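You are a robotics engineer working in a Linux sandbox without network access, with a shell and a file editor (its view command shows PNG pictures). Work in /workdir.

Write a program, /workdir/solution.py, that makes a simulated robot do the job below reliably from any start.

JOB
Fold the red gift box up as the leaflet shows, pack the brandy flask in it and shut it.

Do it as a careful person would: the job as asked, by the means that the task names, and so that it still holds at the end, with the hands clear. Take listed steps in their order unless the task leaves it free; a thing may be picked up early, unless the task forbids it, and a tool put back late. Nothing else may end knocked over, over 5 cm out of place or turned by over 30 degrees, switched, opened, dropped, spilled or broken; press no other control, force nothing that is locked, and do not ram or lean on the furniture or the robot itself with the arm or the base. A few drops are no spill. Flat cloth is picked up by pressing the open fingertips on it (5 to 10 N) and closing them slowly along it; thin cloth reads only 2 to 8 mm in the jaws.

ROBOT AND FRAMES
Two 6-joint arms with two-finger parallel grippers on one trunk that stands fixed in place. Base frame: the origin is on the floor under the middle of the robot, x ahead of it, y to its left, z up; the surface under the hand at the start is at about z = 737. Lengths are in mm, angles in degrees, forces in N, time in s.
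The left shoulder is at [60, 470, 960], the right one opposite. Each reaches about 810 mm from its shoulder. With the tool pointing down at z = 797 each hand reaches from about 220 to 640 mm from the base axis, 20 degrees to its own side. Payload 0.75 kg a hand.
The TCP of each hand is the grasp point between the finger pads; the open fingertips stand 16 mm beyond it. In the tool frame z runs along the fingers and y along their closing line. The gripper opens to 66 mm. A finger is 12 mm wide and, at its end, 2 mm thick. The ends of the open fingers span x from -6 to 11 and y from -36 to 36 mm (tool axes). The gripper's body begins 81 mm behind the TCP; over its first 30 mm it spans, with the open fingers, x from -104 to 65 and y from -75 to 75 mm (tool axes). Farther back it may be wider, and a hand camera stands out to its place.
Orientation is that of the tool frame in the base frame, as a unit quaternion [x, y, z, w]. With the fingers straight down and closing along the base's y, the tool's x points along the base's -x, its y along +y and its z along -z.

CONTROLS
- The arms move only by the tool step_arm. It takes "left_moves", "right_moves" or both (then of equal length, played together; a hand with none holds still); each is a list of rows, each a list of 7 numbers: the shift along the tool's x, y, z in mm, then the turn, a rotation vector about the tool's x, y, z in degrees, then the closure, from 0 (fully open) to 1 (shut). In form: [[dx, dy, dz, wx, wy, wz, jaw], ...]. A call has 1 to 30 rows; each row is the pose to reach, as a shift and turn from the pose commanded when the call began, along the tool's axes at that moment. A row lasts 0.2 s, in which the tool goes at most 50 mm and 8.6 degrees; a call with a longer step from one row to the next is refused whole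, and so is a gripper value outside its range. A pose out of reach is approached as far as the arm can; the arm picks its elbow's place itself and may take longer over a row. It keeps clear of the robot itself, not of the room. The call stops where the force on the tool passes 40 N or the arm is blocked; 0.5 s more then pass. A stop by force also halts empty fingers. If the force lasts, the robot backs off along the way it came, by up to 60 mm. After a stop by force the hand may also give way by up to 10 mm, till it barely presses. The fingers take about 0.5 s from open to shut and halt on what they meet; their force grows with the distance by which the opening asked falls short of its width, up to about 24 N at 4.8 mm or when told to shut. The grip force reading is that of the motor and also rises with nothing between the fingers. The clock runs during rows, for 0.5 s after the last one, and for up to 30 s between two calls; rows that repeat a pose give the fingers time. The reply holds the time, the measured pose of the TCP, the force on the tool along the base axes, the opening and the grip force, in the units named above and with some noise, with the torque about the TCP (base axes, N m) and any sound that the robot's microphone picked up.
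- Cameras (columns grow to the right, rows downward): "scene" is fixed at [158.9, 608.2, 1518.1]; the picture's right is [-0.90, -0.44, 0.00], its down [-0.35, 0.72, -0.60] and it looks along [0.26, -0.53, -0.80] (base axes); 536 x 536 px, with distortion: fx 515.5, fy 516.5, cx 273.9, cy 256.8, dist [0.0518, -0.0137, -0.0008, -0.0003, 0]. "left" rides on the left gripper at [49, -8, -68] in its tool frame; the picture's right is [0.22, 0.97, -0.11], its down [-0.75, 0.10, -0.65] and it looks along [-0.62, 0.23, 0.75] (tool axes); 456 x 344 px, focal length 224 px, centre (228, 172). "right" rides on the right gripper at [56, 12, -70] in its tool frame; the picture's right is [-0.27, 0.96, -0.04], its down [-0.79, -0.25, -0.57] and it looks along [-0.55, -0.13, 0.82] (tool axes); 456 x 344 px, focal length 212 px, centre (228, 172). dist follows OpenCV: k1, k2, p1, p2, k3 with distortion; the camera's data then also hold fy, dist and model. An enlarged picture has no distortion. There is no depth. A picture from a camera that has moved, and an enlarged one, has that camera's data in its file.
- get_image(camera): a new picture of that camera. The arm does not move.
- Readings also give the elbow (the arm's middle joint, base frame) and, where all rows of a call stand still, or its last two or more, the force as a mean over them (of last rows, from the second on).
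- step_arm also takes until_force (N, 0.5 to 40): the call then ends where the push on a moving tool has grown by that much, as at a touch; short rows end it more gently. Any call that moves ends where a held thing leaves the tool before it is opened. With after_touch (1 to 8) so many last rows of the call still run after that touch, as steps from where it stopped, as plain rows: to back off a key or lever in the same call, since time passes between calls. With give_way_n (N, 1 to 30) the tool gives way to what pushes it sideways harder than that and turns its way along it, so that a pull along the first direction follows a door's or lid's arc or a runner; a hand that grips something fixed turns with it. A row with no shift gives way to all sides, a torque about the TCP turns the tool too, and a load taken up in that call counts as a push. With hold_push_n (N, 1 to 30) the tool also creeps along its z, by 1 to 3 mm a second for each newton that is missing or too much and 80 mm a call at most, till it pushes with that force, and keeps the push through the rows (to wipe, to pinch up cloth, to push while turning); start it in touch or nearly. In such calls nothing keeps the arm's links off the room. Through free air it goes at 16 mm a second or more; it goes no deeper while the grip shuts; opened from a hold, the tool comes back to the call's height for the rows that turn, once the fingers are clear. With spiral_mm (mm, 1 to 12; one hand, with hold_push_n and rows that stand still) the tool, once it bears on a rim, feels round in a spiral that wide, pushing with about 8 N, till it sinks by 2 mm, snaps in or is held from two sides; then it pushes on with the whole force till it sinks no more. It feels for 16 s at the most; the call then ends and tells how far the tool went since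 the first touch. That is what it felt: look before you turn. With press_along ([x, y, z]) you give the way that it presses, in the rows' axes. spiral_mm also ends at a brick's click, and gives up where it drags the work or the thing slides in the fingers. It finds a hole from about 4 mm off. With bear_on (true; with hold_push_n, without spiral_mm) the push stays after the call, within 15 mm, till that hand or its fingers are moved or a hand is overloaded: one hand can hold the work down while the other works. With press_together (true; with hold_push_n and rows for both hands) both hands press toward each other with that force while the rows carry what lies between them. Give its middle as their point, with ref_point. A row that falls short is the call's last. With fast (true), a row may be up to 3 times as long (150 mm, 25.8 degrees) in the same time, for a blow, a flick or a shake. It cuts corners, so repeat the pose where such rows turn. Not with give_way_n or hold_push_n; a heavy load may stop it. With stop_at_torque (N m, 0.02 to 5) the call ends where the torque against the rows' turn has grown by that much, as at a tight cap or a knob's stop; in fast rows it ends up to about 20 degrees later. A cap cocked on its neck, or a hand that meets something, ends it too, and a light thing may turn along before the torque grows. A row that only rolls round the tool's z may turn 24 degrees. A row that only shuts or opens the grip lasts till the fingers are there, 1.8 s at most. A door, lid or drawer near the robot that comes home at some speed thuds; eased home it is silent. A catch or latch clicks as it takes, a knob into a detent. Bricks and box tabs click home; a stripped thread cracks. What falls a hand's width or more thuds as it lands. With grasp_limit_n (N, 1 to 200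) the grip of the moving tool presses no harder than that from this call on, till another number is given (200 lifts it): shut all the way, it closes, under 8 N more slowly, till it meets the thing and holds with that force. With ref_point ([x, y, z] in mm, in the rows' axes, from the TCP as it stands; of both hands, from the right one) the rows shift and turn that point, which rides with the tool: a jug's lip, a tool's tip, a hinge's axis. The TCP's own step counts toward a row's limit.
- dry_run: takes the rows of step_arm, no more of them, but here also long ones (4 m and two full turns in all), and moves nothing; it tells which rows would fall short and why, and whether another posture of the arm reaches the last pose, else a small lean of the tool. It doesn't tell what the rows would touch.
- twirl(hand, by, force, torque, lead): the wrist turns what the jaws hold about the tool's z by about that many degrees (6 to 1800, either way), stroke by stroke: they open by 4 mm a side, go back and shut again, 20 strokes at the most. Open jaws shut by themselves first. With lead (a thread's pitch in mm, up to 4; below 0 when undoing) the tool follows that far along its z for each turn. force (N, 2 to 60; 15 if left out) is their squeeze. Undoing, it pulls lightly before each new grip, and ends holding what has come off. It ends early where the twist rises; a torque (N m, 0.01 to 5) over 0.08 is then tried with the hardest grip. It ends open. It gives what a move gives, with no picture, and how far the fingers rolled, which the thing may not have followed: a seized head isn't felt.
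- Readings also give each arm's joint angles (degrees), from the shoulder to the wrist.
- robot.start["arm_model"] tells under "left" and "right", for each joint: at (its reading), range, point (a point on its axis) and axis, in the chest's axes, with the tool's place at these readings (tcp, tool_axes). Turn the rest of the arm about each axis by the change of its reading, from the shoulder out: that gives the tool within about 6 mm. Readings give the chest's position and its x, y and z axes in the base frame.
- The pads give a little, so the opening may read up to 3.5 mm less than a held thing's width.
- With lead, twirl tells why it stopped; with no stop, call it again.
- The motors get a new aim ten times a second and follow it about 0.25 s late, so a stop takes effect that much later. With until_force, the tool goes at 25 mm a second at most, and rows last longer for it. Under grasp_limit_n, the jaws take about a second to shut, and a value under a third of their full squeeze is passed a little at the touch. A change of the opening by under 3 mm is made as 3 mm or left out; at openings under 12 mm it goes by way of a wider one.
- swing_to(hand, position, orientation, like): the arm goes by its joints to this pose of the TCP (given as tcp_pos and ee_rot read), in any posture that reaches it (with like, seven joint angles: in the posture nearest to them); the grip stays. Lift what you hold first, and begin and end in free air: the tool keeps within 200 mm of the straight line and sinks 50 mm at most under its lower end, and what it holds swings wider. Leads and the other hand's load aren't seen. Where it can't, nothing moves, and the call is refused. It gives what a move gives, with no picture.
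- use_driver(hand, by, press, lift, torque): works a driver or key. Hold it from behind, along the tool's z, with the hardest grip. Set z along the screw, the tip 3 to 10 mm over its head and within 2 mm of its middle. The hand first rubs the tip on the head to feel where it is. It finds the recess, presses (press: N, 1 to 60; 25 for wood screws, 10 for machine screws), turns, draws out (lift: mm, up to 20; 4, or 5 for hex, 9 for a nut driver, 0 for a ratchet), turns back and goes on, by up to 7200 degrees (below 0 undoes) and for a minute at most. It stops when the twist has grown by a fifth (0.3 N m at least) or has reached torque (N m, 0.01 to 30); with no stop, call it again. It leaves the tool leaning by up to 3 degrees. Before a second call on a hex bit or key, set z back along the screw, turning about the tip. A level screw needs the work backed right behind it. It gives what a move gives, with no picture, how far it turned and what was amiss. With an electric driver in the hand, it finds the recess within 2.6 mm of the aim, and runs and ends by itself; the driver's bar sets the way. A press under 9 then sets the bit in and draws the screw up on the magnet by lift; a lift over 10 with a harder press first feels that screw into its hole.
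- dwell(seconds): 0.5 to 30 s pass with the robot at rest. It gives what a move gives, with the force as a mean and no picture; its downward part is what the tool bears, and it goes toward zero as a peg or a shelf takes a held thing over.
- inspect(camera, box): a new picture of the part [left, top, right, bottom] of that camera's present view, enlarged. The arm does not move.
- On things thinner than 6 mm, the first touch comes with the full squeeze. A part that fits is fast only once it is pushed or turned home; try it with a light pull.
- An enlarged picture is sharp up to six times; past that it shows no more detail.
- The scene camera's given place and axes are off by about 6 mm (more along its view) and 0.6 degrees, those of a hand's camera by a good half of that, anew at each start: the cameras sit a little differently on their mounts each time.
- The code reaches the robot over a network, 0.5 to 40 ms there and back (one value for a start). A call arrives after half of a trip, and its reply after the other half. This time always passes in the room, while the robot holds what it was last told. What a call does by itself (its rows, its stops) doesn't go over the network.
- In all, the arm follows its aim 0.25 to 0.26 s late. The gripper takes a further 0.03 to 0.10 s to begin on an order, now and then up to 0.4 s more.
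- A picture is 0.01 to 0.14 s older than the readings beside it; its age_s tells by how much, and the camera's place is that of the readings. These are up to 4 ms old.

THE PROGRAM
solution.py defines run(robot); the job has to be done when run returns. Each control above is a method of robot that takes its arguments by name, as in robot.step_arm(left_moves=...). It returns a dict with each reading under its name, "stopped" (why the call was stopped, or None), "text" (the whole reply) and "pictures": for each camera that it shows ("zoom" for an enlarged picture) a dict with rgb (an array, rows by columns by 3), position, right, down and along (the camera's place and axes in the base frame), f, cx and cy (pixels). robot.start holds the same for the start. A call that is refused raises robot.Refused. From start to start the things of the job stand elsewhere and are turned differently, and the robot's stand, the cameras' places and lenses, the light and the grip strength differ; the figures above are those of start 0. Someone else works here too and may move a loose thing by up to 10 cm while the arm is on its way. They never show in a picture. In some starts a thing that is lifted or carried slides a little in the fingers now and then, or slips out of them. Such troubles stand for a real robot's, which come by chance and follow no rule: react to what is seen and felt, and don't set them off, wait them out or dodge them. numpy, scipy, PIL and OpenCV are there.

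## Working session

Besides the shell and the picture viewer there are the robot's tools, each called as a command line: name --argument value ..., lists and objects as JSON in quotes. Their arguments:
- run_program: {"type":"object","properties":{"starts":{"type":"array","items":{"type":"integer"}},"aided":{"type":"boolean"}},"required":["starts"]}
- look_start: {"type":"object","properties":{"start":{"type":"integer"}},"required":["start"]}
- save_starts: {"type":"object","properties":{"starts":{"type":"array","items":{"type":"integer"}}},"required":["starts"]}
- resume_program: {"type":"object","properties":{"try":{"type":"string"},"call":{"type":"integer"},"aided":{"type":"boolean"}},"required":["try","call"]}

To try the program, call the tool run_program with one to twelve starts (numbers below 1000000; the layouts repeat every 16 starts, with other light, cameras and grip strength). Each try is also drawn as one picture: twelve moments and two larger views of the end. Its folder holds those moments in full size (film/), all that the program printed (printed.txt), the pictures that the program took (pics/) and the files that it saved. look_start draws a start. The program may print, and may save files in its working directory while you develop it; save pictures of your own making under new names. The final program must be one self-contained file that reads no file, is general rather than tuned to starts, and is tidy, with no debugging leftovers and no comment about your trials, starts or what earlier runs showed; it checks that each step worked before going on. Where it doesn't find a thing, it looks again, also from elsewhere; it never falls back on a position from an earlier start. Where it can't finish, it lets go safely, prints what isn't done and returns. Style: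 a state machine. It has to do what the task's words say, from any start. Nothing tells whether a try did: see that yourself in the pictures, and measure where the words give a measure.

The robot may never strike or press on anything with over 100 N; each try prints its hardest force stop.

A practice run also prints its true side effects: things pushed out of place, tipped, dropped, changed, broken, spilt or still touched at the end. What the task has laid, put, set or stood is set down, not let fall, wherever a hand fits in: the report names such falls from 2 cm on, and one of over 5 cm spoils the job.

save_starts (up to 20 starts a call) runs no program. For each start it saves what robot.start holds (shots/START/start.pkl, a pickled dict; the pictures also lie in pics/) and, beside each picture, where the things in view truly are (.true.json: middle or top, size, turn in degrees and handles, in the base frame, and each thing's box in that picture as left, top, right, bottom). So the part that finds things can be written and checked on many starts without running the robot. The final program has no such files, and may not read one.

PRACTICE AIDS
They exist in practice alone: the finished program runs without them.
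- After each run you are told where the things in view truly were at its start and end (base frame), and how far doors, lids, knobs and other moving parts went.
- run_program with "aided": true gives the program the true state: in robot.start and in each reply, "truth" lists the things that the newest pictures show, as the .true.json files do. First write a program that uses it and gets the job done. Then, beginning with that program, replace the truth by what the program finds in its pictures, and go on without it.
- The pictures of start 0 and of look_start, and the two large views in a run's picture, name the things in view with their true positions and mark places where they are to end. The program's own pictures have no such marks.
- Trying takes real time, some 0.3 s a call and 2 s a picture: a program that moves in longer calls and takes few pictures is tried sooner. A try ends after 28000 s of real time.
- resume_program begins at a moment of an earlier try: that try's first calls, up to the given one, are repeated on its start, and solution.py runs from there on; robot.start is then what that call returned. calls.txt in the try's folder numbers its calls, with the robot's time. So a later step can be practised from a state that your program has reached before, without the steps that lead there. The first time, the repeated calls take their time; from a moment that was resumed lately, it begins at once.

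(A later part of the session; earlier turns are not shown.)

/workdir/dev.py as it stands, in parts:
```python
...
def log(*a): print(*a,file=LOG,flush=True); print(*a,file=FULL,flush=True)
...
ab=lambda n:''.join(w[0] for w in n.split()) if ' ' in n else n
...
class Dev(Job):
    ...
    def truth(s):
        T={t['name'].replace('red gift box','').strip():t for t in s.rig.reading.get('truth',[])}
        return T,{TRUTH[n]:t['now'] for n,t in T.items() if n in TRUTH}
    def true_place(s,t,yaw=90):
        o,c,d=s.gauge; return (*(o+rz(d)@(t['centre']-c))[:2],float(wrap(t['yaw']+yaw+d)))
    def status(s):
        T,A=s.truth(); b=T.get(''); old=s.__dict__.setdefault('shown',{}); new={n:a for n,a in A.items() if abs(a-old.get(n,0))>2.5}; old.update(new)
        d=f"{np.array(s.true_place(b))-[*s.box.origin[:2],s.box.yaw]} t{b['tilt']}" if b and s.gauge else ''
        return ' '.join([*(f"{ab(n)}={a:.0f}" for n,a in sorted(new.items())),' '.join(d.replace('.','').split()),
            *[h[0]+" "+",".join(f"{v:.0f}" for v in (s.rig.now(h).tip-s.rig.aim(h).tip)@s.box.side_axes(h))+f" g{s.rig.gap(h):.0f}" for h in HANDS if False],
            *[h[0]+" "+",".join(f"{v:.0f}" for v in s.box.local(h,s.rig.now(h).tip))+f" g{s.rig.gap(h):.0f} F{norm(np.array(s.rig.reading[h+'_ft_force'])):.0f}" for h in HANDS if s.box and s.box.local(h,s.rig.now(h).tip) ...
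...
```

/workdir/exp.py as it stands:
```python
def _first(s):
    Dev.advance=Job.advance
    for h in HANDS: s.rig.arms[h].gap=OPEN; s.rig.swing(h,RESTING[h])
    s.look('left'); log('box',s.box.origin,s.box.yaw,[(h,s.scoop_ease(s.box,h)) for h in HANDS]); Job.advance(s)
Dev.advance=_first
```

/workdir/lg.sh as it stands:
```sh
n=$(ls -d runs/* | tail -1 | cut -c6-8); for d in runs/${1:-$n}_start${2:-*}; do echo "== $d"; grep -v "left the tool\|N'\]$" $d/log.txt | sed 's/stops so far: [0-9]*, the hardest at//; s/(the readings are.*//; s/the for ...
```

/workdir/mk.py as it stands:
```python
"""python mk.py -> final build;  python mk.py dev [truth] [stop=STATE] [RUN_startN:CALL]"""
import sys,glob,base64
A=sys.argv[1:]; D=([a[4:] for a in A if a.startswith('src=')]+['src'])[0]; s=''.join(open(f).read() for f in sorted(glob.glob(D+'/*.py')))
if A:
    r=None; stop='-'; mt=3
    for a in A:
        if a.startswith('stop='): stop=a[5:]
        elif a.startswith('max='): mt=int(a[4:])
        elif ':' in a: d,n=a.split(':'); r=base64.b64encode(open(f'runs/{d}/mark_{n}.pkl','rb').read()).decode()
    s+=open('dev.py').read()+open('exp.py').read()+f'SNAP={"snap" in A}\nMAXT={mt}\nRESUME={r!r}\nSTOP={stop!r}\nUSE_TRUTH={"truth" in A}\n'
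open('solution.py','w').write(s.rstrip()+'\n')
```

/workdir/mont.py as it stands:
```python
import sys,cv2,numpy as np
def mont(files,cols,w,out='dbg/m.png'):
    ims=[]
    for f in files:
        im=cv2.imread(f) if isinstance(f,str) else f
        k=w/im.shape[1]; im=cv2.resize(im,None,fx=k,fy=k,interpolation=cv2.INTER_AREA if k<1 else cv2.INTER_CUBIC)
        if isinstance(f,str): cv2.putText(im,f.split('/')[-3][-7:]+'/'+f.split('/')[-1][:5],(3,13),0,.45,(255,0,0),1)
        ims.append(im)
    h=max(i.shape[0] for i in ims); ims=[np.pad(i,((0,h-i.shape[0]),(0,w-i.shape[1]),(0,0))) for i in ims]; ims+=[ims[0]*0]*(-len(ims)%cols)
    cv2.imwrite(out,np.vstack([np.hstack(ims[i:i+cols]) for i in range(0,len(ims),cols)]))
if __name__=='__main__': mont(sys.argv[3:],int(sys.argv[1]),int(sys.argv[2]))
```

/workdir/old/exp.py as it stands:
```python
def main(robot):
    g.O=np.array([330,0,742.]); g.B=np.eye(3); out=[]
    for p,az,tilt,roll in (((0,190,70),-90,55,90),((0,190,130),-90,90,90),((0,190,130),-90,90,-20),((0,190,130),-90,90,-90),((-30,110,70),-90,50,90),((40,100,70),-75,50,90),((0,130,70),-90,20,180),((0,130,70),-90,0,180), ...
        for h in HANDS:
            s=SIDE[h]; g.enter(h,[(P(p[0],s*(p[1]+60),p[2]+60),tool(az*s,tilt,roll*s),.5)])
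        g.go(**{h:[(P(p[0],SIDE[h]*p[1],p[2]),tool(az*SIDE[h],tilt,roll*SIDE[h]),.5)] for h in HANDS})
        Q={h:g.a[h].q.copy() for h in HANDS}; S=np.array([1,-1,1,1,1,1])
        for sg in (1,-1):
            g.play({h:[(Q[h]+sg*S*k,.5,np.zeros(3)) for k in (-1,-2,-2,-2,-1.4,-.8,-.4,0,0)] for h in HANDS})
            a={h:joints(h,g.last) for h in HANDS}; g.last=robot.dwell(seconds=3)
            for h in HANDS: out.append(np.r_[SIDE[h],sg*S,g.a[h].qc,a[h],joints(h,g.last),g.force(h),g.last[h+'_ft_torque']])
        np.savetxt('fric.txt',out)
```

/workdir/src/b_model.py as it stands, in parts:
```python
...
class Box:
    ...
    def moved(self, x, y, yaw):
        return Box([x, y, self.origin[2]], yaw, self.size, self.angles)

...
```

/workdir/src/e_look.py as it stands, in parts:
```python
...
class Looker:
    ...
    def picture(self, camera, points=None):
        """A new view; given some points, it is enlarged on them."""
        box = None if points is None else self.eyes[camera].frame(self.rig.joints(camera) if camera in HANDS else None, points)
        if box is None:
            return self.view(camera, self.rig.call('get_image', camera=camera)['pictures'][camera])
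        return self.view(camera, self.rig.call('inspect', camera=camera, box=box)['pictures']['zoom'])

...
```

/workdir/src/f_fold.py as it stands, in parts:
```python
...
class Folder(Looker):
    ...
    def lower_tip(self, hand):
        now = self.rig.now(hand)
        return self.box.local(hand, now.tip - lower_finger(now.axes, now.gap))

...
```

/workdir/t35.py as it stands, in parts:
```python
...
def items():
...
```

```bash
cd /workdir && cat > exp_probe.py <<'E'
def _first(s):
    for c in ('scene','left','right'):
        T,A=s.truth(); s.known={**s.known,**A}
        p=s.rig.now(c).tip+BLOCK_GRID*45 if c in HANDS else min((s.rig.now(h).tip for h in HANDS),key=lambda t:t[2])+BLOCK_GRID*[140,140,60]
        s.picture(c,p); T,A=s.truth()
        if '' in T: s.box=s.box.moved(*s.true_place(T['']))
        log(c,s.box.origin,round(s.box.yaw),{ab(k):round(v) for k,v in A.items() if abs(v)>.5})
    log(s.status(),[(h,np.round(s.lower_tip(h),1).tolist(),s.rig.reading[h+'_ft_force']) for h in HANDS]); s.state=None
Dev.advance=_first
E
cp exp_probe.py exp.py; python mk.py dev 089_start227:105
```

```text
(no output)
```

resume_program --try "087_start227" --call 127 --aided true

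```text
start 227: the program ran to its end; ended at 234 s after 3 calls; force stops 0; side effects: gift box is still touched; gift box right inner is still touched; picture: runs/091_start227/film.png
truly, at the start (base frame, mm): red gift box middle [276.0, 203.0, 743.0], turned -75.0 degrees; brandy flask middle [449.0, 6.0, 754.0], turned 12.0 degrees; red gift box inside top [280.0, 204.0, 745.0], turned -75.0 degrees; red gift box left back ear middle [323.0, 328.0, 743.0], turned to 0.0 degrees (shut 90.0, open 0.0); red gift box left lid wing middle [405.0, 339.0, 743.0], turned to 0.0 degrees (shut 90.0, open 0.0); red gift box left wall top middle [237.0, 343.0, 743.0], turned to -0.0 degrees (shut 90.0, open 0.0); red gift box left inner wall middle [230.0, 372.0, 743.0], turned to -0.0 degrees (shut 90.0, open 0.0); red gift box left outer wall middle [245.0, 314.0, 743.0], turned to -0.0 degrees (shut 90.0, open 0.0); red gift box back wall middle [354.0, 225.0, 743.0], turned to -0.0 degrees (shut 90.0, open 0.0); red gift box lid middle [429.0, 246.0, 743.0], turned to -0.0 degrees (shut 90.0, open 0.0); red gift box tuck flap middle [502.0, 265.0, 743.0], turned to -0.0 degrees (shut 90.0, open 0.0); red gift box front wall middle [199.0, 182.0, 743.0], turned to 0.0 degrees (shut 90.0, open 0.0); red gift box right lid wing middle [456.0, 153.0, 743.0], turned to 0.0 degrees (shut 90.0, open 0.0); red gift box right back ear middle [381.0, 120.0, 743.0], turned to 0.0 degrees (shut 90.0, open 0.0); red gift box right outer wall middle [306.0, 92.0, 743.0], turned to -0.0 degrees (shut 90.0, open 0.0); red gift box right wall top middle [314.0, 63.0, 743.0], turned to -0.0 degrees (shut 90.0, open 0.0)
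truly, at the end (base frame, mm): red gift box middle [270.0, 178.0, 743.0], turned -82.0 degrees; brandy flask middle [581.0, -243.0, 754.0], turned -5.0 degrees; red gift box inside top [274.0, 178.0, 745.0], turned -82.0 degrees; red gift box right inner wall middle [293.0, 9.0, 769.0], turned to 7.9 degrees (shut 90.0, open 0.0); red gift box right wall top middle [289.0, 35.0, 755.0], turned to 8.6 degrees (shut 90.0, open 0.0); red gift box back wall middle [350.0, 189.0, 743.0], turned to -0.0 degrees (shut 90.0, open 0.0); red gift box right outer wall middle [285.0, 64.0, 749.0], turned to 11.4 degrees (shut 90.0, open 0.0); red gift box right back ear middle [363.0, 82.0, 744.0], turned to 0.0 degrees (shut 90.0, open 0.0); red gift box front wall middle [191.0, 167.0, 743.0], turned to 0.0 degrees (shut 90.0, open 0.0); red gift box left outer wall middle [255.0, 292.0, 743.0], turned to 0.0 degrees (shut 90.0, open 0.0); red gift box left back ear middle [334.0, 295.0, 743.0], turned to 0.0 degrees (shut 90.0, open 0.0); red gift box right front ear middle [206.0, 60.0, 744.0], turned to 0.0 degrees (shut 90.0, open 0.0); red gift box lid middle [428.0, 199.0, 743.0], turned to -0.0 degrees (shut 90.0, open 0.0); red gift box left wall top middle [251.0, 322.0, 743.0], turned to 0.0 degrees (shut 90.0, open 0.0); red gift box left front ear middle [178.0, 274.0, 743.0], turned to 0.0 degrees (shut 90.0, open 0.0); red gift box left lid wing middle [416.0, 295.0, 743.0], turned to 0.0 degrees (shut 90.0, open 0.0)
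truly, parts that move: red gift box left back ear turns from 90 (shut) to 0 (open) degrees: 0 at the start, 0 to 0 on the way, 0 at the end; red gift box left lid wing turns from 90 (shut) to 0 (open) degrees: 0 at the start, 0 to 0 on the way, 0 at the end; red gift box left wall top turns from 90 (shut) to 0 (open) degrees: -0 at the start, -0 to -0 on the way, 0 at the end; red gift box left inner wall turns from 90 (shut) to 0 (open) degrees: -0 at the start, -0 to -0 on the way, -0 at the end; red gift box left outer wall turns from 90 (shut) to 0 (open) degrees: -0 at the start, -0 to -0 on the way, 0 at the end; red gift box back wall turns from 90 (shut) to 0 (open) degrees: -0 at the start, -0 to -0 on the way, -0 at the end; red gift box lid turns from 90 (shut) to 0 (open) degrees: -0 at the start, -0 to -0 on the way, -0 at the end; red gift box tuck flap turns from 90 (shut) to 0 (open) degrees: -0 at the start, -0 to -0 on the way, 0 at the end
```

resume_program --try "087_start227" --call 240 --aided true

```text
start 227: the program ran to its end; ended at 433 s after 3 calls; force stops 0; side effects: none; picture: runs/092_start227/film.png
truly, at the start (base frame, mm): red gift box middle [276.0, 203.0, 743.0], turned -75.0 degrees; brandy flask middle [449.0, 6.0, 754.0], turned 12.0 degrees; red gift box inside top [280.0, 204.0, 745.0], turned -75.0 degrees; red gift box left back ear middle [323.0, 328.0, 743.0], turned to 0.0 degrees (shut 90.0, open 0.0); red gift box left lid wing middle [405.0, 339.0, 743.0], turned to 0.0 degrees (shut 90.0, open 0.0); red gift box left wall top middle [237.0, 343.0, 743.0], turned to -0.0 degrees (shut 90.0, open 0.0); red gift box left inner wall middle [230.0, 372.0, 743.0], turned to -0.0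 degrees (shut 90.0, open 0.0); red gift box left outer wall middle [245.0, 314.0, 743.0], turned to -0.0 degrees (shut 90.0, open 0.0); red gift box back wall middle [354.0, 225.0, 743.0], turned to -0.0 degrees (shut 90.0, open 0.0); red gift box lid middle [429.0, 246.0, 743.0], turned to -0.0 degrees (shut 90.0, open 0.0); red gift box tuck flap middle [502.0, 265.0, 743.0], turned to -0.0 degrees (shut 90.0, open 0.0); red gift box front wall middle [199.0, 182.0, 743.0], turned to 0.0 degrees (shut 90.0, open 0.0); red gift box right lid wing middle [456.0, 153.0, 743.0], turned to 0.0 degrees (shut 90.0, open 0.0); red gift box right back ear middle [381.0, 120.0, 743.0], turned to 0.0 degrees (shut 90.0, open 0.0); red gift box right outer wall middle [306.0, 92.0, 743.0], turned to -0.0 degrees (shut 90.0, open 0.0); red gift box right wall top middle [314.0, 63.0, 743.0], turned to -0.0 degrees (shut 90.0, open 0.0)
truly, at the end (base frame, mm): red gift box middle [254.0, 240.0, 743.0], turned -84.0 degrees; brandy flask middle [581.0, -243.0, 754.0], turned -5.0 degrees; red gift box inside top [258.0, 241.0, 745.0], turned -84.0 degrees; red gift box left lid wing middle [404.0, 353.0, 743.0], turned to 0.1 degrees (shut 90.0, open 0.0); red gift box lid middle [412.0, 257.0, 743.0], turned to 0.0 degrees (shut 90.0, open 0.0); red gift box tuck flap middle [487.0, 264.0, 743.0], turned to 0.0 degrees (shut 90.0, open 0.0); red gift box left back ear middle [321.0, 356.0, 743.0], turned to 0.1 degrees (shut 90.0, open 0.0); red gift box back wall middle [334.0, 249.0, 743.0], turned to -0.0 degrees (shut 90.0, open 0.0); red gift box right lid wing middle [423.0, 161.0, 743.0], turned to 0.0 degrees (shut 90.0, open 0.0); red gift box left outer wall middle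 [242.0, 355.0, 743.0], turned to 0.0 degrees (shut 90.0, open 0.0); red gift box left wall top middle [239.0, 385.0, 743.0], turned to 0.0 degrees (shut 90.0, open 0.0); red gift box left inner wall middle [236.0, 414.0, 743.0], turned to 0.0 degrees (shut 90.0, open 0.0); red gift box right back ear middle [343.0, 141.0, 743.0], turned to 0.0 degrees (shut 90.0, open 0.0); red gift box right outer wall middle [265.0, 126.0, 743.0], turned to -0.0 degrees (shut 90.0, open 0.0); leaflet middle [707.0, 254.0, 875.0], turned -84.0 degrees; red gift box front wall middle [174.0, 232.0, 743.0], turned to 0.0 degrees (shut 90.0, open 0.0)
truly, parts that move: red gift box left back ear turns from 90 (shut) to 0 (open) degrees: 0 at the start, 0 to 0.1 on the way, 0.1 at the end; red gift box left lid wing turns from 90 (shut) to 0 (open) degrees: 0 at the start, 0 to 0.1 on the way, 0.1 at the end; red gift box left wall top turns from 90 (shut) to 0 (open) degrees: -0 at the start, -0 to -0 on the way, 0 at the end; red gift box left inner wall turns from 90 (shut) to 0 (open) degrees: -0 at the start, -0 to -0 on the way, 0 at the end; red gift box left outer wall turns from 90 (shut) to 0 (open) degrees: -0 at the start, -0 to 0.1 on the way, 0 at the end; red gift box back wall turns from 90 (shut) to 0 (open) degrees: -0 at the start, -0 to -0 on the way, -0 at the end; red gift box lid turns from 90 (shut) to 0 (open) degrees: -0 at the start, -0 to -0 on the way, 0 at the end; red gift box tuck flap turns from 90 (shut) to 0 (open) degrees: -0 at the start, -0 to -0 on the way, 0 at the end
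```

```bash
cd /workdir && bash lg.sh 091; bash lg.sh 092; python mont.py 3 400 $(ls runs/091*/pics/*zoom.png | tail -n 3) $(ls runs/092*/pics/*zoom.png | tail -n 3)
```

```text
== runs/091_start227
#105 blank; scene [274. 174. 741.] 8 {'ri': 8, 'rt': 9, 'ro': 11}
left [274. 174. 741.] 8 {'ri': 8, 'rt': 9, 'ro': 11}
right [274. 174. 741.] 8 {'ri': 8, 'rt': 9, 'ro': 11}
ri=8 ro=11 rt=9 [0 0 0] t0 l 25,-1,8 g60 F1 r 20,158,37 g66 F2 [('left', [-5.3, -0.4, 7.3], [0.0, -0.4, 1.3]), ('right', [19.2, 189.2, 27.4], [-1.1, -1.2, 0.2])]
#108 None; 
== runs/092_start227
#105 blank; scene [259. 236. 741.] 6 {}
left [259. 236. 741.] 6 {}
right [259. 236. 741.] 6 {}
[0 0 0] t0 l 191,94,12 g0 F9 [('left', [190.7, 94.0, 11.9], [-7.0, 4.4, 2.4]), ('right', [1.1, 622.3, 306.4], [0.3, 1.3, -3.8])]
#108 None; 
```

View /workdir/dbg/m.png

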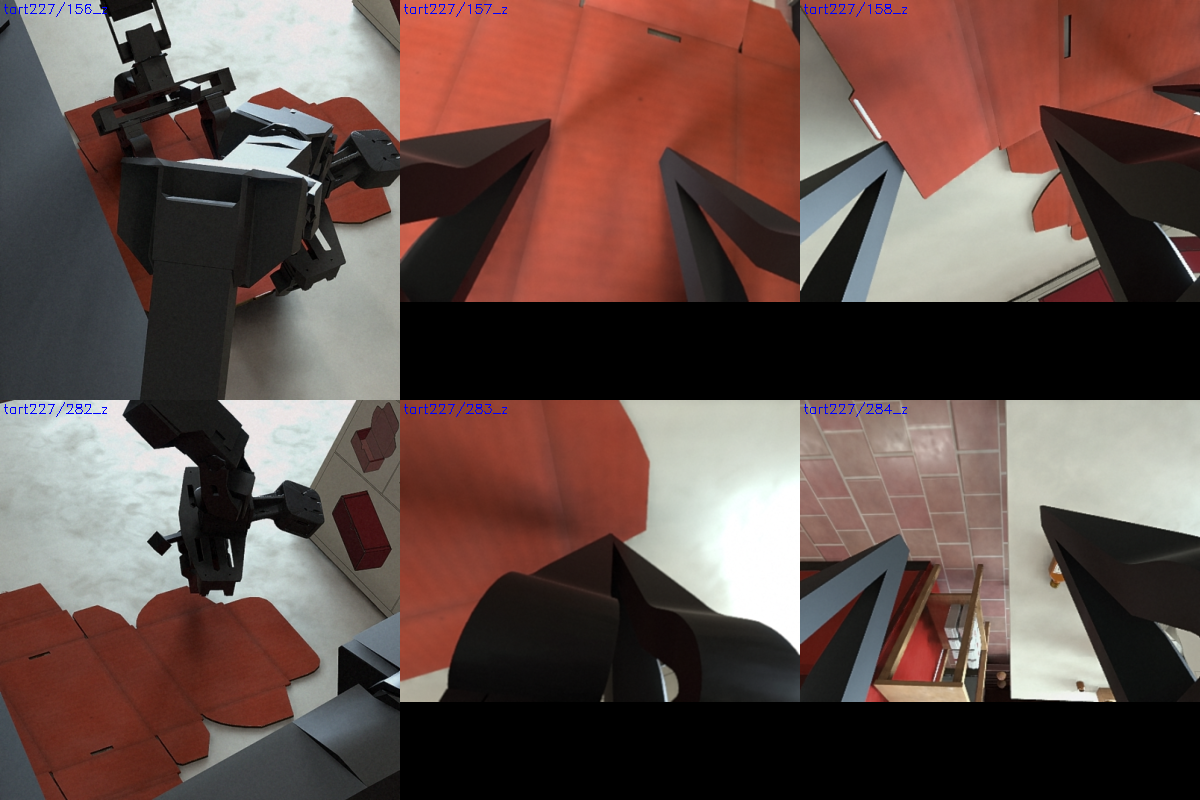

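```bash
cd /workdir; cat > solution.py <<'E'
def run(robot):
    s=robot.start; print(s['stopped'],s['left_joint angles'],s['left_tcp_pos'],[l[:200] for l in s['text'].split('\n') if l and not l.startswith(('left_','right_','chest','time'))])
E
grep -h "TEXT" runs/0[78]*/log.txt | sed 's/ *TEXT [0-9]* //; s/[0-9][0-9.]*/N/g' | cut -c1-190 | sort | uniq -c | sort -rn | head -n 20
```

```text
    793 ['stops so far: N, the hardest at N N']
    114 ['heard: click']
     39 ['stopped in row N (right hand): the held thing left the tool; the commanded pose is now the measured one']
     19 ['stopped in row N (left hand): the held thing left the tool; the commanded pose is now the measured one']
     10 ['heard: click', 'stopped in row N (left hand): the held thing left the tool; the commanded pose is now the measured one']
      7 ["right hand out of reach, approached as far as the arm can: row N (row N: the arm would meet the robot's body; short by N mm and N degrees)"]
      4 ['stops so far: N, the hardest at N N', 'stopped in row N (right hand): the force on the tool passed its limit at N N (the readings are from after the stop); the commanded pose is now the me
      4 ['stops so far: N, the hardest at N N', 'stopped in row N (left hand): the force on the tool passed its limit at N N (the readings are from after the stop); the commanded pose is now the mea
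      4 ['stopped in row N (right hand): the force on the tool passed its limit at N N (the readings are from after the stop); the commanded pose is now the measured one']
      4 ['heard: click', 'stops so far: N, the hardest at N N']
      2 ['stops so far: N, the hardest at N N', 'stopped in row N (right hand): the held thing left the tool; the commanded pose is now the measured one']
      2 ['stops so far: N, the hardest at N N', 'stopped in row N (left hand): the held thing left the tool; the commanded pose is now the measured one']
      2 ["right hand out of reach, approached as far as the arm can: row N (row N: the arm can't take that pose from this posture; short by N mm and N degrees)", 'stopped in row N (right hand): the 
      2 ["left hand out of reach, approached as far as the arm can: row N (row N: the arm would meet the robot's body; short by N mm and N degrees)"]
      2 ["left hand out of reach, approached as far as the arm can: row N (row N: the arm would meet the robot's body; short by N mm and N degrees)", 'stops so far: N, the hardest at N N']
      2 ["left hand out of reach, approached as far as the arm can: row N (row N: the arm can't take that pose from this posture; short by N mm and N degrees)"]
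      1 ['stops so far: N, the hardest at N N', 'stopped in row N (left hand): the force on the tool passed its limit at N N (the readings are from after the stop) (hand on the other arm); the comma
      1 ["right hand out of reach, approached as far as the arm can: row N (row N: the arm would meet the robot's body; short by N mm and N degrees)", 'stopped in row N (right hand): the held thing 
```

resume_program --try "087_start227" --call 104

```text
start 227: the program ran to its end; ended at 187 s after 0 calls; force stops 0; side effects: none; picture: runs/093_start227/film.png
truly, at the start (base frame, mm): red gift box middle [276.0, 203.0, 743.0], turned -75.0 degrees; brandy flask middle [449.0, 6.0, 754.0], turned 12.0 degrees; red gift box inside top [280.0, 204.0, 745.0], turned -75.0 degrees; red gift box left back ear middle [323.0, 328.0, 743.0], turned to 0.0 degrees (shut 90.0, open 0.0); red gift box left lid wing middle [405.0, 339.0, 743.0], turned to 0.0 degrees (shut 90.0, open 0.0); red gift box left wall top middle [237.0, 343.0, 743.0], turned to -0.0 degrees (shut 90.0, open 0.0); red gift box left inner wall middle [230.0, 372.0, 743.0], turned to -0.0 degrees (shut 90.0, open 0.0); red gift box left outer wall middle [245.0, 314.0, 743.0], turned to -0.0 degrees (shut 90.0, open 0.0); red gift box back wall middle [354.0, 225.0, 743.0], turned to -0.0 degrees (shut 90.0, open 0.0); red gift box lid middle [429.0, 246.0, 743.0], turned to -0.0 degrees (shut 90.0, open 0.0); red gift box tuck flap middle [502.0, 265.0, 743.0], turned to -0.0 degrees (shut 90.0, open 0.0); red gift box front wall middle [199.0, 182.0, 743.0], turned to 0.0 degrees (shut 90.0, open 0.0); red gift box right lid wing middle [456.0, 153.0, 743.0], turned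 to 0.0 degrees (shut 90.0, open 0.0); red gift box right back ear middle [381.0, 120.0, 743.0], turned to 0.0 degrees (shut 90.0, open 0.0); red gift box right outer wall middle [306.0, 92.0, 743.0], turned to -0.0 degrees (shut 90.0, open 0.0); red gift box right wall top middle [314.0, 63.0, 743.0], turned to -0.0 degrees (shut 90.0, open 0.0)
truly, at the end (base frame, mm): red gift box middle [270.0, 179.0, 743.0], turned -83.0 degrees; brandy flask middle [581.0, -243.0, 754.0], turned -5.0 degrees; red gift box inside top [274.0, 179.0, 745.0], turned -83.0 degrees; red gift box left inner wall middle [248.0, 352.0, 743.0], turned to -0.0 degrees (shut 90.0, open 0.0); red gift box left wall top middle [251.0, 323.0, 743.0], turned to -0.0 degrees (shut 90.0, open 0.0); red gift box left back ear middle [334.0, 295.0, 743.0], turned to 0.0 degrees (shut 90.0, open 0.0); red gift box left outer wall middle [255.0, 293.0, 743.0], turned to 0.0 degrees (shut 90.0, open 0.0); red gift box left lid wing middle [417.0, 294.0, 743.0], turned to -0.0 degrees (shut 90.0, open 0.0)
truly, parts that move: red gift box left back ear turns from 90 (shut) to 0 (open) degrees: 0 at the start, 0 to 0 on the way, 0 at the end; red gift box left lid wing turns from 90 (shut) to 0 (open) degrees: 0 at the start, 0 to 0 on the way, -0 at the end; red gift box left wall top turns from 90 (shut) to 0 (open) degrees: -0 at the start, -0 to -0 on the way, -0 at the end; red gift box left inner wall turns from 90 (shut) to 0 (open) degrees: -0 at the start, -0 to -0 on the way, -0 at the end; red gift box left outer wall turns from 90 (shut) to 0 (open) degrees: -0 at the start, -0 to -0 on the way, 0 at the end; red gift box back wall turns from 90 (shut) to 0 (open) degrees: -0 at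 the start, -0 to -0 on the way, -0 at the end; red gift box lid turns from 90 (shut) to 0 (open) degrees: -0 at the start, -0 to -0 on the way, -0 at the end; red gift box tuck flap turns from 90 (shut) to 0 (open) degrees: -0 at the start, -0 to -0 on the way, 0 at the end
None [-24.8, -14.7, 0.0, 105.1, 0.1, 90.1, 0.1] [314.2, 586.9, 1063.3] ["left joints allow a turn about the tool's z of: [170.0, -170.0]"]
```

resume_program --try "087_start227" --call 107

```text
start 227: the program ran to its end; ended at 197 s after 0 calls; force stops 0; side effects: gift box is still touched; gift box back is still touched; picture: runs/094_start227/film.png
truly, at the start (base frame, mm): red gift box middle [276.0, 203.0, 743.0], turned -75.0 degrees; brandy flask middle [449.0, 6.0, 754.0], turned 12.0 degrees; red gift box inside top [280.0, 204.0, 745.0], turned -75.0 degrees; red gift box left back ear middle [323.0, 328.0, 743.0], turned to 0.0 degrees (shut 90.0, open 0.0); red gift box left lid wing middle [405.0, 339.0, 743.0], turned to 0.0 degrees (shut 90.0, open 0.0); red gift box left wall top middle [237.0, 343.0, 743.0], turned to -0.0 degrees (shut 90.0, open 0.0); red gift box left inner wall middle [230.0, 372.0, 743.0], turned to -0.0 degrees (shut 90.0, open 0.0); red gift box left outer wall middle [245.0, 314.0, 743.0], turned to -0.0 degrees (shut 90.0, open 0.0); red gift box back wall middle [354.0, 225.0, 743.0], turned to -0.0 degrees (shut 90.0, open 0.0); red gift box lid middle [429.0, 246.0, 743.0], turned to -0.0 degrees (shut 90.0, open 0.0); red gift box tuck flap middle [502.0, 265.0, 743.0], turned to -0.0 degrees (shut 90.0, open 0.0); red gift box front wall middle [199.0, 182.0, 743.0], turned to 0.0 degrees (shut 90.0, open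 0.0); red gift box right lid wing middle [456.0, 153.0, 743.0], turned to 0.0 degrees (shut 90.0, open 0.0); red gift box right back ear middle [381.0, 120.0, 743.0], turned to 0.0 degrees (shut 90.0, open 0.0); red gift box right outer wall middle [306.0, 92.0, 743.0], turned to -0.0 degrees (shut 90.0, open 0.0); red gift box right wall top middle [314.0, 63.0, 743.0], turned to -0.0 degrees (shut 90.0, open 0.0)
truly, at the end (base frame, mm): red gift box middle [270.0, 178.0, 743.0], turned -83.0 degrees; brandy flask middle [581.0, -243.0, 754.0], turned -5.0 degrees; red gift box inside top [274.0, 179.0, 745.0], turned -83.0 degrees; red gift box back wall middle [350.0, 188.0, 743.0], turned to 0.0 degrees (shut 90.0, open 0.0); red gift box left outer wall middle [255.0, 292.0, 743.0], turned to 0.0 degrees (shut 90.0, open 0.0); red gift box front wall middle [190.0, 168.0, 743.0], turned to 0.0 degrees (shut 90.0, open 0.0); red gift box left back ear middle [334.0, 295.0, 743.0], turned to 0.0 degrees (shut 90.0, open 0.0); red gift box right outer wall middle [284.0, 64.0, 743.0], turned to 0.0 degrees (shut 90.0, open 0.0); red gift box right back ear middle [362.0, 81.0, 743.0], turned to 0.0 degrees (shut 90.0, open 0.0); red gift box lid middle [428.0, 198.0, 743.0], turned to -0.0 degrees (shut 90.0, open 0.0); red gift box left wall top middle [251.0, 322.0, 743.0], turned to -0.0 degrees (shut 90.0, open 0.0); red gift box left front ear middle [178.0, 275.0, 743.0], turned to 0.0 degrees (shut 90.0, open 0.0); red gift box right front ear middle [205.0, 61.0, 743.0], turned to 0.0 degrees (shut 90.0, open 0.0); red gift box left lid wing middle [417.0, 294.0, 743.0], turned to 0.0 degrees (shut 90.0, open 0.0); red gift box right wall top middle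 [288.0, 34.0, 743.0], turned to 0.0 degrees (shut 90.0, open 0.0); red gift box left inner wall middle [248.0, 351.0, 743.0], turned to -0.0 degrees (shut 90.0, open 0.0)
truly, parts that move: red gift box left back ear turns from 90 (shut) to 0 (open) degrees: 0 at the start, 0 to 0 on the way, 0 at the end; red gift box left lid wing turns from 90 (shut) to 0 (open) degrees: 0 at the start, 0 to 0 on the way, 0 at the end; red gift box left wall top turns from 90 (shut) to 0 (open) degrees: -0 at the start, -0 to -0 on the way, -0 at the end; red gift box left inner wall turns from 90 (shut) to 0 (open) degrees: -0 at the start, -0 to -0 on the way, -0 at the end; red gift box left outer wall turns from 90 (shut) to 0 (open) degrees: -0 at the start, -0 to -0 on the way, 0 at the end; red gift box back wall turns from 90 (shut) to 0 (open) degrees: -0 at the start, -0 to -0 on the way, 0 at the end; red gift box lid turns from 90 (shut) to 0 (open) degrees: -0 at the start, -0 to -0 on the way, -0 at the end; red gift box tuck flap turns from 90 (shut) to 0 (open) degrees: -0 at the start, -0 to -0 on the way, -0 at the end
None [32.3, 28.9, 0.0, 139.1, 116.1, 39.2, 16.3] [292.1, 189.4, 760.3] ["left joints allow a turn about the tool's z of: [190.0, -50.0]"]
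```

resume_program --try "087_start227" --call 190

```text
start 227: the program ran to its end; ended at 337 s after 0 calls; force stops 0; side effects: none; picture: runs/095_start227/film.png
truly, at the start (base frame, mm): red gift box middle [276.0, 203.0, 743.0], turned -75.0 degrees; brandy flask middle [449.0, 6.0, 754.0], turned 12.0 degrees; red gift box inside top [280.0, 204.0, 745.0], turned -75.0 degrees; red gift box left back ear middle [323.0, 328.0, 743.0], turned to 0.0 degrees (shut 90.0, open 0.0); red gift box left lid wing middle [405.0, 339.0, 743.0], turned to 0.0 degrees (shut 90.0, open 0.0); red gift box left wall top middle [237.0, 343.0, 743.0], turned to -0.0 degrees (shut 90.0, open 0.0); red gift box left inner wall middle [230.0, 372.0, 743.0], turned to -0.0 degrees (shut 90.0, open 0.0); red gift box left outer wall middle [245.0, 314.0, 743.0], turned to -0.0 degrees (shut 90.0, open 0.0); red gift box back wall middle [354.0, 225.0, 743.0], turned to -0.0 degrees (shut 90.0, open 0.0); red gift box lid middle [429.0, 246.0, 743.0], turned to -0.0 degrees (shut 90.0, open 0.0); red gift box tuck flap middle [502.0, 265.0, 743.0], turned to -0.0 degrees (shut 90.0, open 0.0); red gift box front wall middle [199.0, 182.0, 743.0], turned to 0.0 degrees (shut 90.0, open 0.0); red gift box right lid wing middle [456.0, 153.0, 743.0], turned to 0.0 degrees (shut 90.0, open 0.0); red gift box right back ear middle [381.0, 120.0, 743.0], turned to 0.0 degrees (shut 90.0, open 0.0); red gift box right outer wall middle [306.0, 92.0, 743.0], turned to -0.0 degrees (shut 90.0, open 0.0); red gift box right wall top middle [314.0, 63.0, 743.0], turned to -0.0 degrees (shut 90.0, open 0.0)
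truly, at the end (base frame, mm): red gift box middle [262.0, 218.0, 743.0], turned -84.0 degrees; brandy flask middle [581.0, -243.0, 754.0], turned -5.0 degrees; red gift box inside top [266.0, 218.0, 745.0], turned -84.0 degrees; red gift box left inner wall middle [244.0, 391.0, 743.0], turned to 0.0 degrees (shut 90.0, open 0.0); red gift box left wall top middle [247.0, 362.0, 743.0], turned to 0.0 degrees (shut 90.0, open 0.0); red gift box left back ear middle [329.0, 333.0, 743.0], turned to 0.1 degrees (shut 90.0, open 0.0); red gift box left outer wall middle [250.0, 332.0, 743.0], turned to 0.0 degrees (shut 90.0, open 0.0); red gift box left lid wing middle [412.0, 330.0, 743.0], turned to 0.1 degrees (shut 90.0, open 0.0)
truly, parts that move: red gift box left back ear turns from 90 (shut) to 0 (open) degrees: 0 at the start, 0 to 0.1 on the way, 0.1 at the end; red gift box left lid wing turns from 90 (shut) to 0 (open) degrees: 0 at the start, 0 to 0.1 on the way, 0.1 at the end; red gift box left wall top turns from 90 (shut) to 0 (open) degrees: -0 at the start, -0 to -0 on the way, 0 at the end; red gift box left inner wall turns from 90 (shut) to 0 (open) degrees: -0 at the start, -0 to -0 on the way, 0 at the end; red gift box left outer wall turns from 90 (shut) to 0 (open) degrees: -0 at the start, -0 to 0.1 on the way, 0 at the end; red gift box back wall turns from 90 (shut) to 0 (open) degrees: -0 at the start, -0 to -0 on the way, -0 at the end; red gift box lid turns from 90 (shut) to 0 (open) degrees: -0 at the start, -0 to -0 on the way, 0 at the end; red gift box tuck flap turns from 90 (shut) to 0 (open) degrees: -0 at the start, -0 to -0 on the way, 0 at the end
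None [-28.6, -13.9, 0.0, 105.0, 2.8, 89.9, -2.9] [312.4, 596.9, 1060.5] ["left joints allow a turn about the tool's z of: [170.0, -170.0]"]
```

```bash
cd /workdir && cat > solution.py <<'E'
def run(robot):
    s=robot.start; print(s['stopped'],s['left_joint angles'],s['left_ft_force'],s['right_ft_force'],[l[:200] for l in s['text'].split('\n') if l and not l.startswith(('left_','right_','chest','time'))])
E
awk 'NR>=118&&NR<=135{printf "%s:%.1f%s ", $1, $2-p, ($4=="step_arm"?"":substr($4,1,2))} {p=$2}' runs/089_start227/calls.txt; echo; grep -B1 -A3 "left the tool" runs/08[5689]*/full.txt | grep -A2 -B1 "scoop" | cut -c6-150 | head -n 20
```

```text
118:1.8 119:1.8 120:3.1 121:1.4 122:1.4 123:0.8 124:0.7 125:1.8 126:1.7 127:4.4 128:2.1 129:1.4 130:1.2 131:1.7 132:1.7 133:3.4 134:3.6 135:1.5 
```

resume_program --try "087_start227" --call 127

```text
start 227: the program ran to its end; ended at 234 s after 0 calls; force stops 0; side effects: gift box is still touched; gift box right inner is still touched; picture: runs/096_start227/film.png
truly, at the start (base frame, mm): red gift box middle [276.0, 203.0, 743.0], turned -75.0 degrees; brandy flask middle [449.0, 6.0, 754.0], turned 12.0 degrees; red gift box inside top [280.0, 204.0, 745.0], turned -75.0 degrees; red gift box left back ear middle [323.0, 328.0, 743.0], turned to 0.0 degrees (shut 90.0, open 0.0); red gift box left lid wing middle [405.0, 339.0, 743.0], turned to 0.0 degrees (shut 90.0, open 0.0); red gift box left wall top middle [237.0, 343.0, 743.0], turned to -0.0 degrees (shut 90.0, open 0.0); red gift box left inner wall middle [230.0, 372.0, 743.0], turned to -0.0 degrees (shut 90.0, open 0.0); red gift box left outer wall middle [245.0, 314.0, 743.0], turned to -0.0 degrees (shut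 90.0, open 0.0); red gift box back wall middle [354.0, 225.0, 743.0], turned to -0.0 degrees (shut 90.0, open 0.0); red gift box lid middle [429.0, 246.0, 743.0], turned to -0.0 degrees (shut 90.0, open 0.0); red gift box tuck flap middle [502.0, 265.0, 743.0], turned to -0.0 degrees (shut 90.0, open 0.0); red gift box front wall middle [199.0, 182.0, 743.0], turned to 0.0 degrees (shut 90.0, open 0.0); red gift box right lid wing middle [456.0, 153.0, 743.0], turned to 0.0 degrees (shut 90.0, open 0.0); red gift box right back ear middle [381.0, 120.0, 743.0], turned to 0.0 degrees (shut 90.0, open 0.0); red gift box right outer wall middle [306.0, 92.0, 743.0], turned to -0.0 degrees (shut 90.0, open 0.0); red gift box right wall top middle [314.0, 63.0, 743.0], turned to -0.0 degrees (shut 90.0, open 0.0)
truly, at the end (base frame, mm): red gift box middle [270.0, 178.0, 743.0], turned -82.0 degrees; brandy flask middle [581.0, -243.0, 754.0], turned -5.0 degrees; red gift box inside top [274.0, 178.0, 745.0], turned -82.0 degrees; red gift box right inner wall middle [293.0, 9.0, 769.0], turned to 7.9 degrees (shut 90.0, open 0.0); red gift box right wall top middle [289.0, 35.0, 755.0], turned to 8.6 degrees (shut 90.0, open 0.0); red gift box back wall middle [350.0, 189.0, 743.0], turned to -0.0 degrees (shut 90.0, open 0.0); red gift box right outer wall middle [285.0, 64.0, 749.0], turned to 11.4 degrees (shut 90.0, open 0.0); red gift box right back ear middle [363.0, 82.0, 744.0], turned to 0.0 degrees (shut 90.0, open 0.0); red gift box front wall middle [191.0, 167.0, 743.0], turned to 0.0 degrees (shut 90.0, open 0.0); red gift box left outer wall middle [255.0, 292.0, 743.0], turned to 0.0 degrees (shut 90.0, open 0.0); red gift box left back ear middle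 [334.0, 295.0, 743.0], turned to 0.0 degrees (shut 90.0, open 0.0); red gift box right front ear middle [206.0, 60.0, 744.0], turned to 0.0 degrees (shut 90.0, open 0.0); red gift box lid middle [428.0, 199.0, 743.0], turned to -0.0 degrees (shut 90.0, open 0.0); red gift box left wall top middle [251.0, 322.0, 743.0], turned to 0.0 degrees (shut 90.0, open 0.0); red gift box left front ear middle [178.0, 274.0, 743.0], turned to 0.0 degrees (shut 90.0, open 0.0); red gift box left lid wing middle [416.0, 295.0, 743.0], turned to 0.0 degrees (shut 90.0, open 0.0)
truly, parts that move: red gift box left back ear turns from 90 (shut) to 0 (open) degrees: 0 at the start, 0 to 0 on the way, 0 at the end; red gift box left lid wing turns from 90 (shut) to 0 (open) degrees: 0 at the start, 0 to 0 on the way, 0 at the end; red gift box left wall top turns from 90 (shut) to 0 (open) degrees: -0 at the start, -0 to -0 on the way, 0 at the end; red gift box left inner wall turns from 90 (shut) to 0 (open) degrees: -0 at the start, -0 to -0 on the way, -0 at the end; red gift box left outer wall turns from 90 (shut) to 0 (open) degrees: -0 at the start, -0 to -0 on the way, 0 at the end; red gift box back wall turns from 90 (shut) to 0 (open) degrees: -0 at the start, -0 to -0 on the way, -0 at the end; red gift box lid turns from 90 (shut) to 0 (open) degrees: -0 at the start, -0 to -0 on the way, -0 at the end; red gift box tuck flap turns from 90 (shut) to 0 (open) degrees: -0 at the start, -0 to -0 on the way, -0 at the end
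None [32.3, 29.0, 0.0, 138.9, 116.0, 39.5, 16.2] [0.0, -0.4, 1.3] [-1.1, -1.2, 0.2] ["right joints allow a turn about the tool's z of: [130.0, -210.0]"]
```

```bash
cd /workdir; cat solution.py
```

```text
def run(robot):
    s=robot.start; print(s['stopped'],s['left_joint angles'],s['left_ft_force'],s['right_ft_force'],[l[:200] for l in s['text'].split('\n') if l and not l.startswith(('left_','right_','chest','time'))])
```

resume_program --try "087_start227" --call 126

```text
start 227: the program ran to its end; ended at 231 s after 0 calls; force stops 0; side effects: gift box is still touched; gift box back is still touched; gift box right inner is still touched; picture: runs/097_start227/film.png
truly, at the start (base frame, mm): red gift box middle [276.0, 203.0, 743.0], turned -75.0 degrees; brandy flask middle [449.0, 6.0, 754.0], turned 12.0 degrees; red gift box inside top [280.0, 204.0, 745.0], turned -75.0 degrees; red gift box left back ear middle [323.0, 328.0, 743.0], turned to 0.0 degrees (shut 90.0, open 0.0); red gift box left lid wing middle [405.0, 339.0, 743.0], turned to 0.0 degrees (shut 90.0, open 0.0); red gift box left wall top middle [237.0, 343.0, 743.0], turned to -0.0 degrees (shut 90.0, open 0.0); red gift box left inner wall middle [230.0, 372.0, 743.0], turned to -0.0 degrees (shut 90.0, open 0.0); red gift box left outer wall middle [245.0, 314.0, 743.0], turned to -0.0 degrees (shut 90.0, open 0.0); red gift box back wall middle [354.0, 225.0, 743.0], turned to -0.0 degrees (shut 90.0, open 0.0); red gift box lid middle [429.0, 246.0, 743.0], turned to -0.0 degrees (shut 90.0, open 0.0); red gift box tuck flap middle [502.0, 265.0, 743.0], turned to -0.0 degrees (shut 90.0, open 0.0); red gift box front wall middle [199.0,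 182.0, 743.0], turned to 0.0 degrees (shut 90.0, open 0.0); red gift box right lid wing middle [456.0, 153.0, 743.0], turned to 0.0 degrees (shut 90.0, open 0.0); red gift box right back ear middle [381.0, 120.0, 743.0], turned to 0.0 degrees (shut 90.0, open 0.0); red gift box right outer wall middle [306.0, 92.0, 743.0], turned to -0.0 degrees (shut 90.0, open 0.0); red gift box right wall top middle [314.0, 63.0, 743.0], turned to -0.0 degrees (shut 90.0, open 0.0)
truly, at the end (base frame, mm): red gift box middle [270.0, 178.0, 743.0], turned -83.0 degrees; brandy flask middle [581.0, -243.0, 754.0], turned -5.0 degrees; red gift box inside top [274.0, 178.0, 745.0], turned -83.0 degrees; red gift box right inner wall middle [291.0, 10.0, 765.0], turned to 15.1 degrees (shut 90.0, open 0.0); red gift box right wall top middle [288.0, 34.0, 749.0], turned to 15.4 degrees (shut 90.0, open 0.0); red gift box back wall middle [350.0, 188.0, 743.0], turned to 0.0 degrees (shut 90.0, open 0.0); red gift box right outer wall middle [284.0, 64.0, 745.0], turned to 4.4 degrees (shut 90.0, open 0.0); red gift box right back ear middle [362.0, 81.0, 743.0], turned to 0.0 degrees (shut 90.0, open 0.0); red gift box left outer wall middle [255.0, 292.0, 743.0], turned to 0.0 degrees (shut 90.0, open 0.0); red gift box front wall middle [190.0, 168.0, 743.0], turned to 0.0 degrees (shut 90.0, open 0.0); red gift box left back ear middle [335.0, 295.0, 743.0], turned to 0.0 degrees (shut 90.0, open 0.0); red gift box right front ear middle [205.0, 61.0, 743.0], turned to 0.0 degrees (shut 90.0, open 0.0); red gift box lid middle [428.0, 198.0, 743.0], turned to 0.0 degrees (shut 90.0, open 0.0); red gift box left wall top middle [252.0, 322.0, 743.0], turned to -0.0 degrees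 (shut 90.0, open 0.0); red gift box left front ear middle [178.0, 275.0, 743.0], turned to 0.0 degrees (shut 90.0, open 0.0); red gift box left lid wing middle [417.0, 293.0, 743.0], turned to 0.0 degrees (shut 90.0, open 0.0)
truly, parts that move: red gift box left back ear turns from 90 (shut) to 0 (open) degrees: 0 at the start, 0 to 0 on the way, 0 at the end; red gift box left lid wing turns from 90 (shut) to 0 (open) degrees: 0 at the start, 0 to 0 on the way, 0 at the end; red gift box left wall top turns from 90 (shut) to 0 (open) degrees: -0 at the start, -0 to -0 on the way, -0 at the end; red gift box left inner wall turns from 90 (shut) to 0 (open) degrees: -0 at the start, -0 to -0 on the way, -0 at the end; red gift box left outer wall turns from 90 (shut) to 0 (open) degrees: -0 at the start, -0 to -0 on the way, 0 at the end; red gift box back wall turns from 90 (shut) to 0 (open) degrees: -0 at the start, -0 to -0 on the way, 0 at the end; red gift box lid turns from 90 (shut) to 0 (open) degrees: -0 at the start, -0 to -0 on the way, 0 at the end; red gift box tuck flap turns from 90 (shut) to 0 (open) degrees: -0 at the start, -0 to -0 on the way, -0 at the end
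None [32.3, 29.0, 0.0, 138.9, 115.9, 39.2, 16.3] [-5.4, 7.3, 25.1] [1.4, -4.4, -4.2] ["right joints allow a turn about the tool's z of: [130.0, -210.0]"]
```

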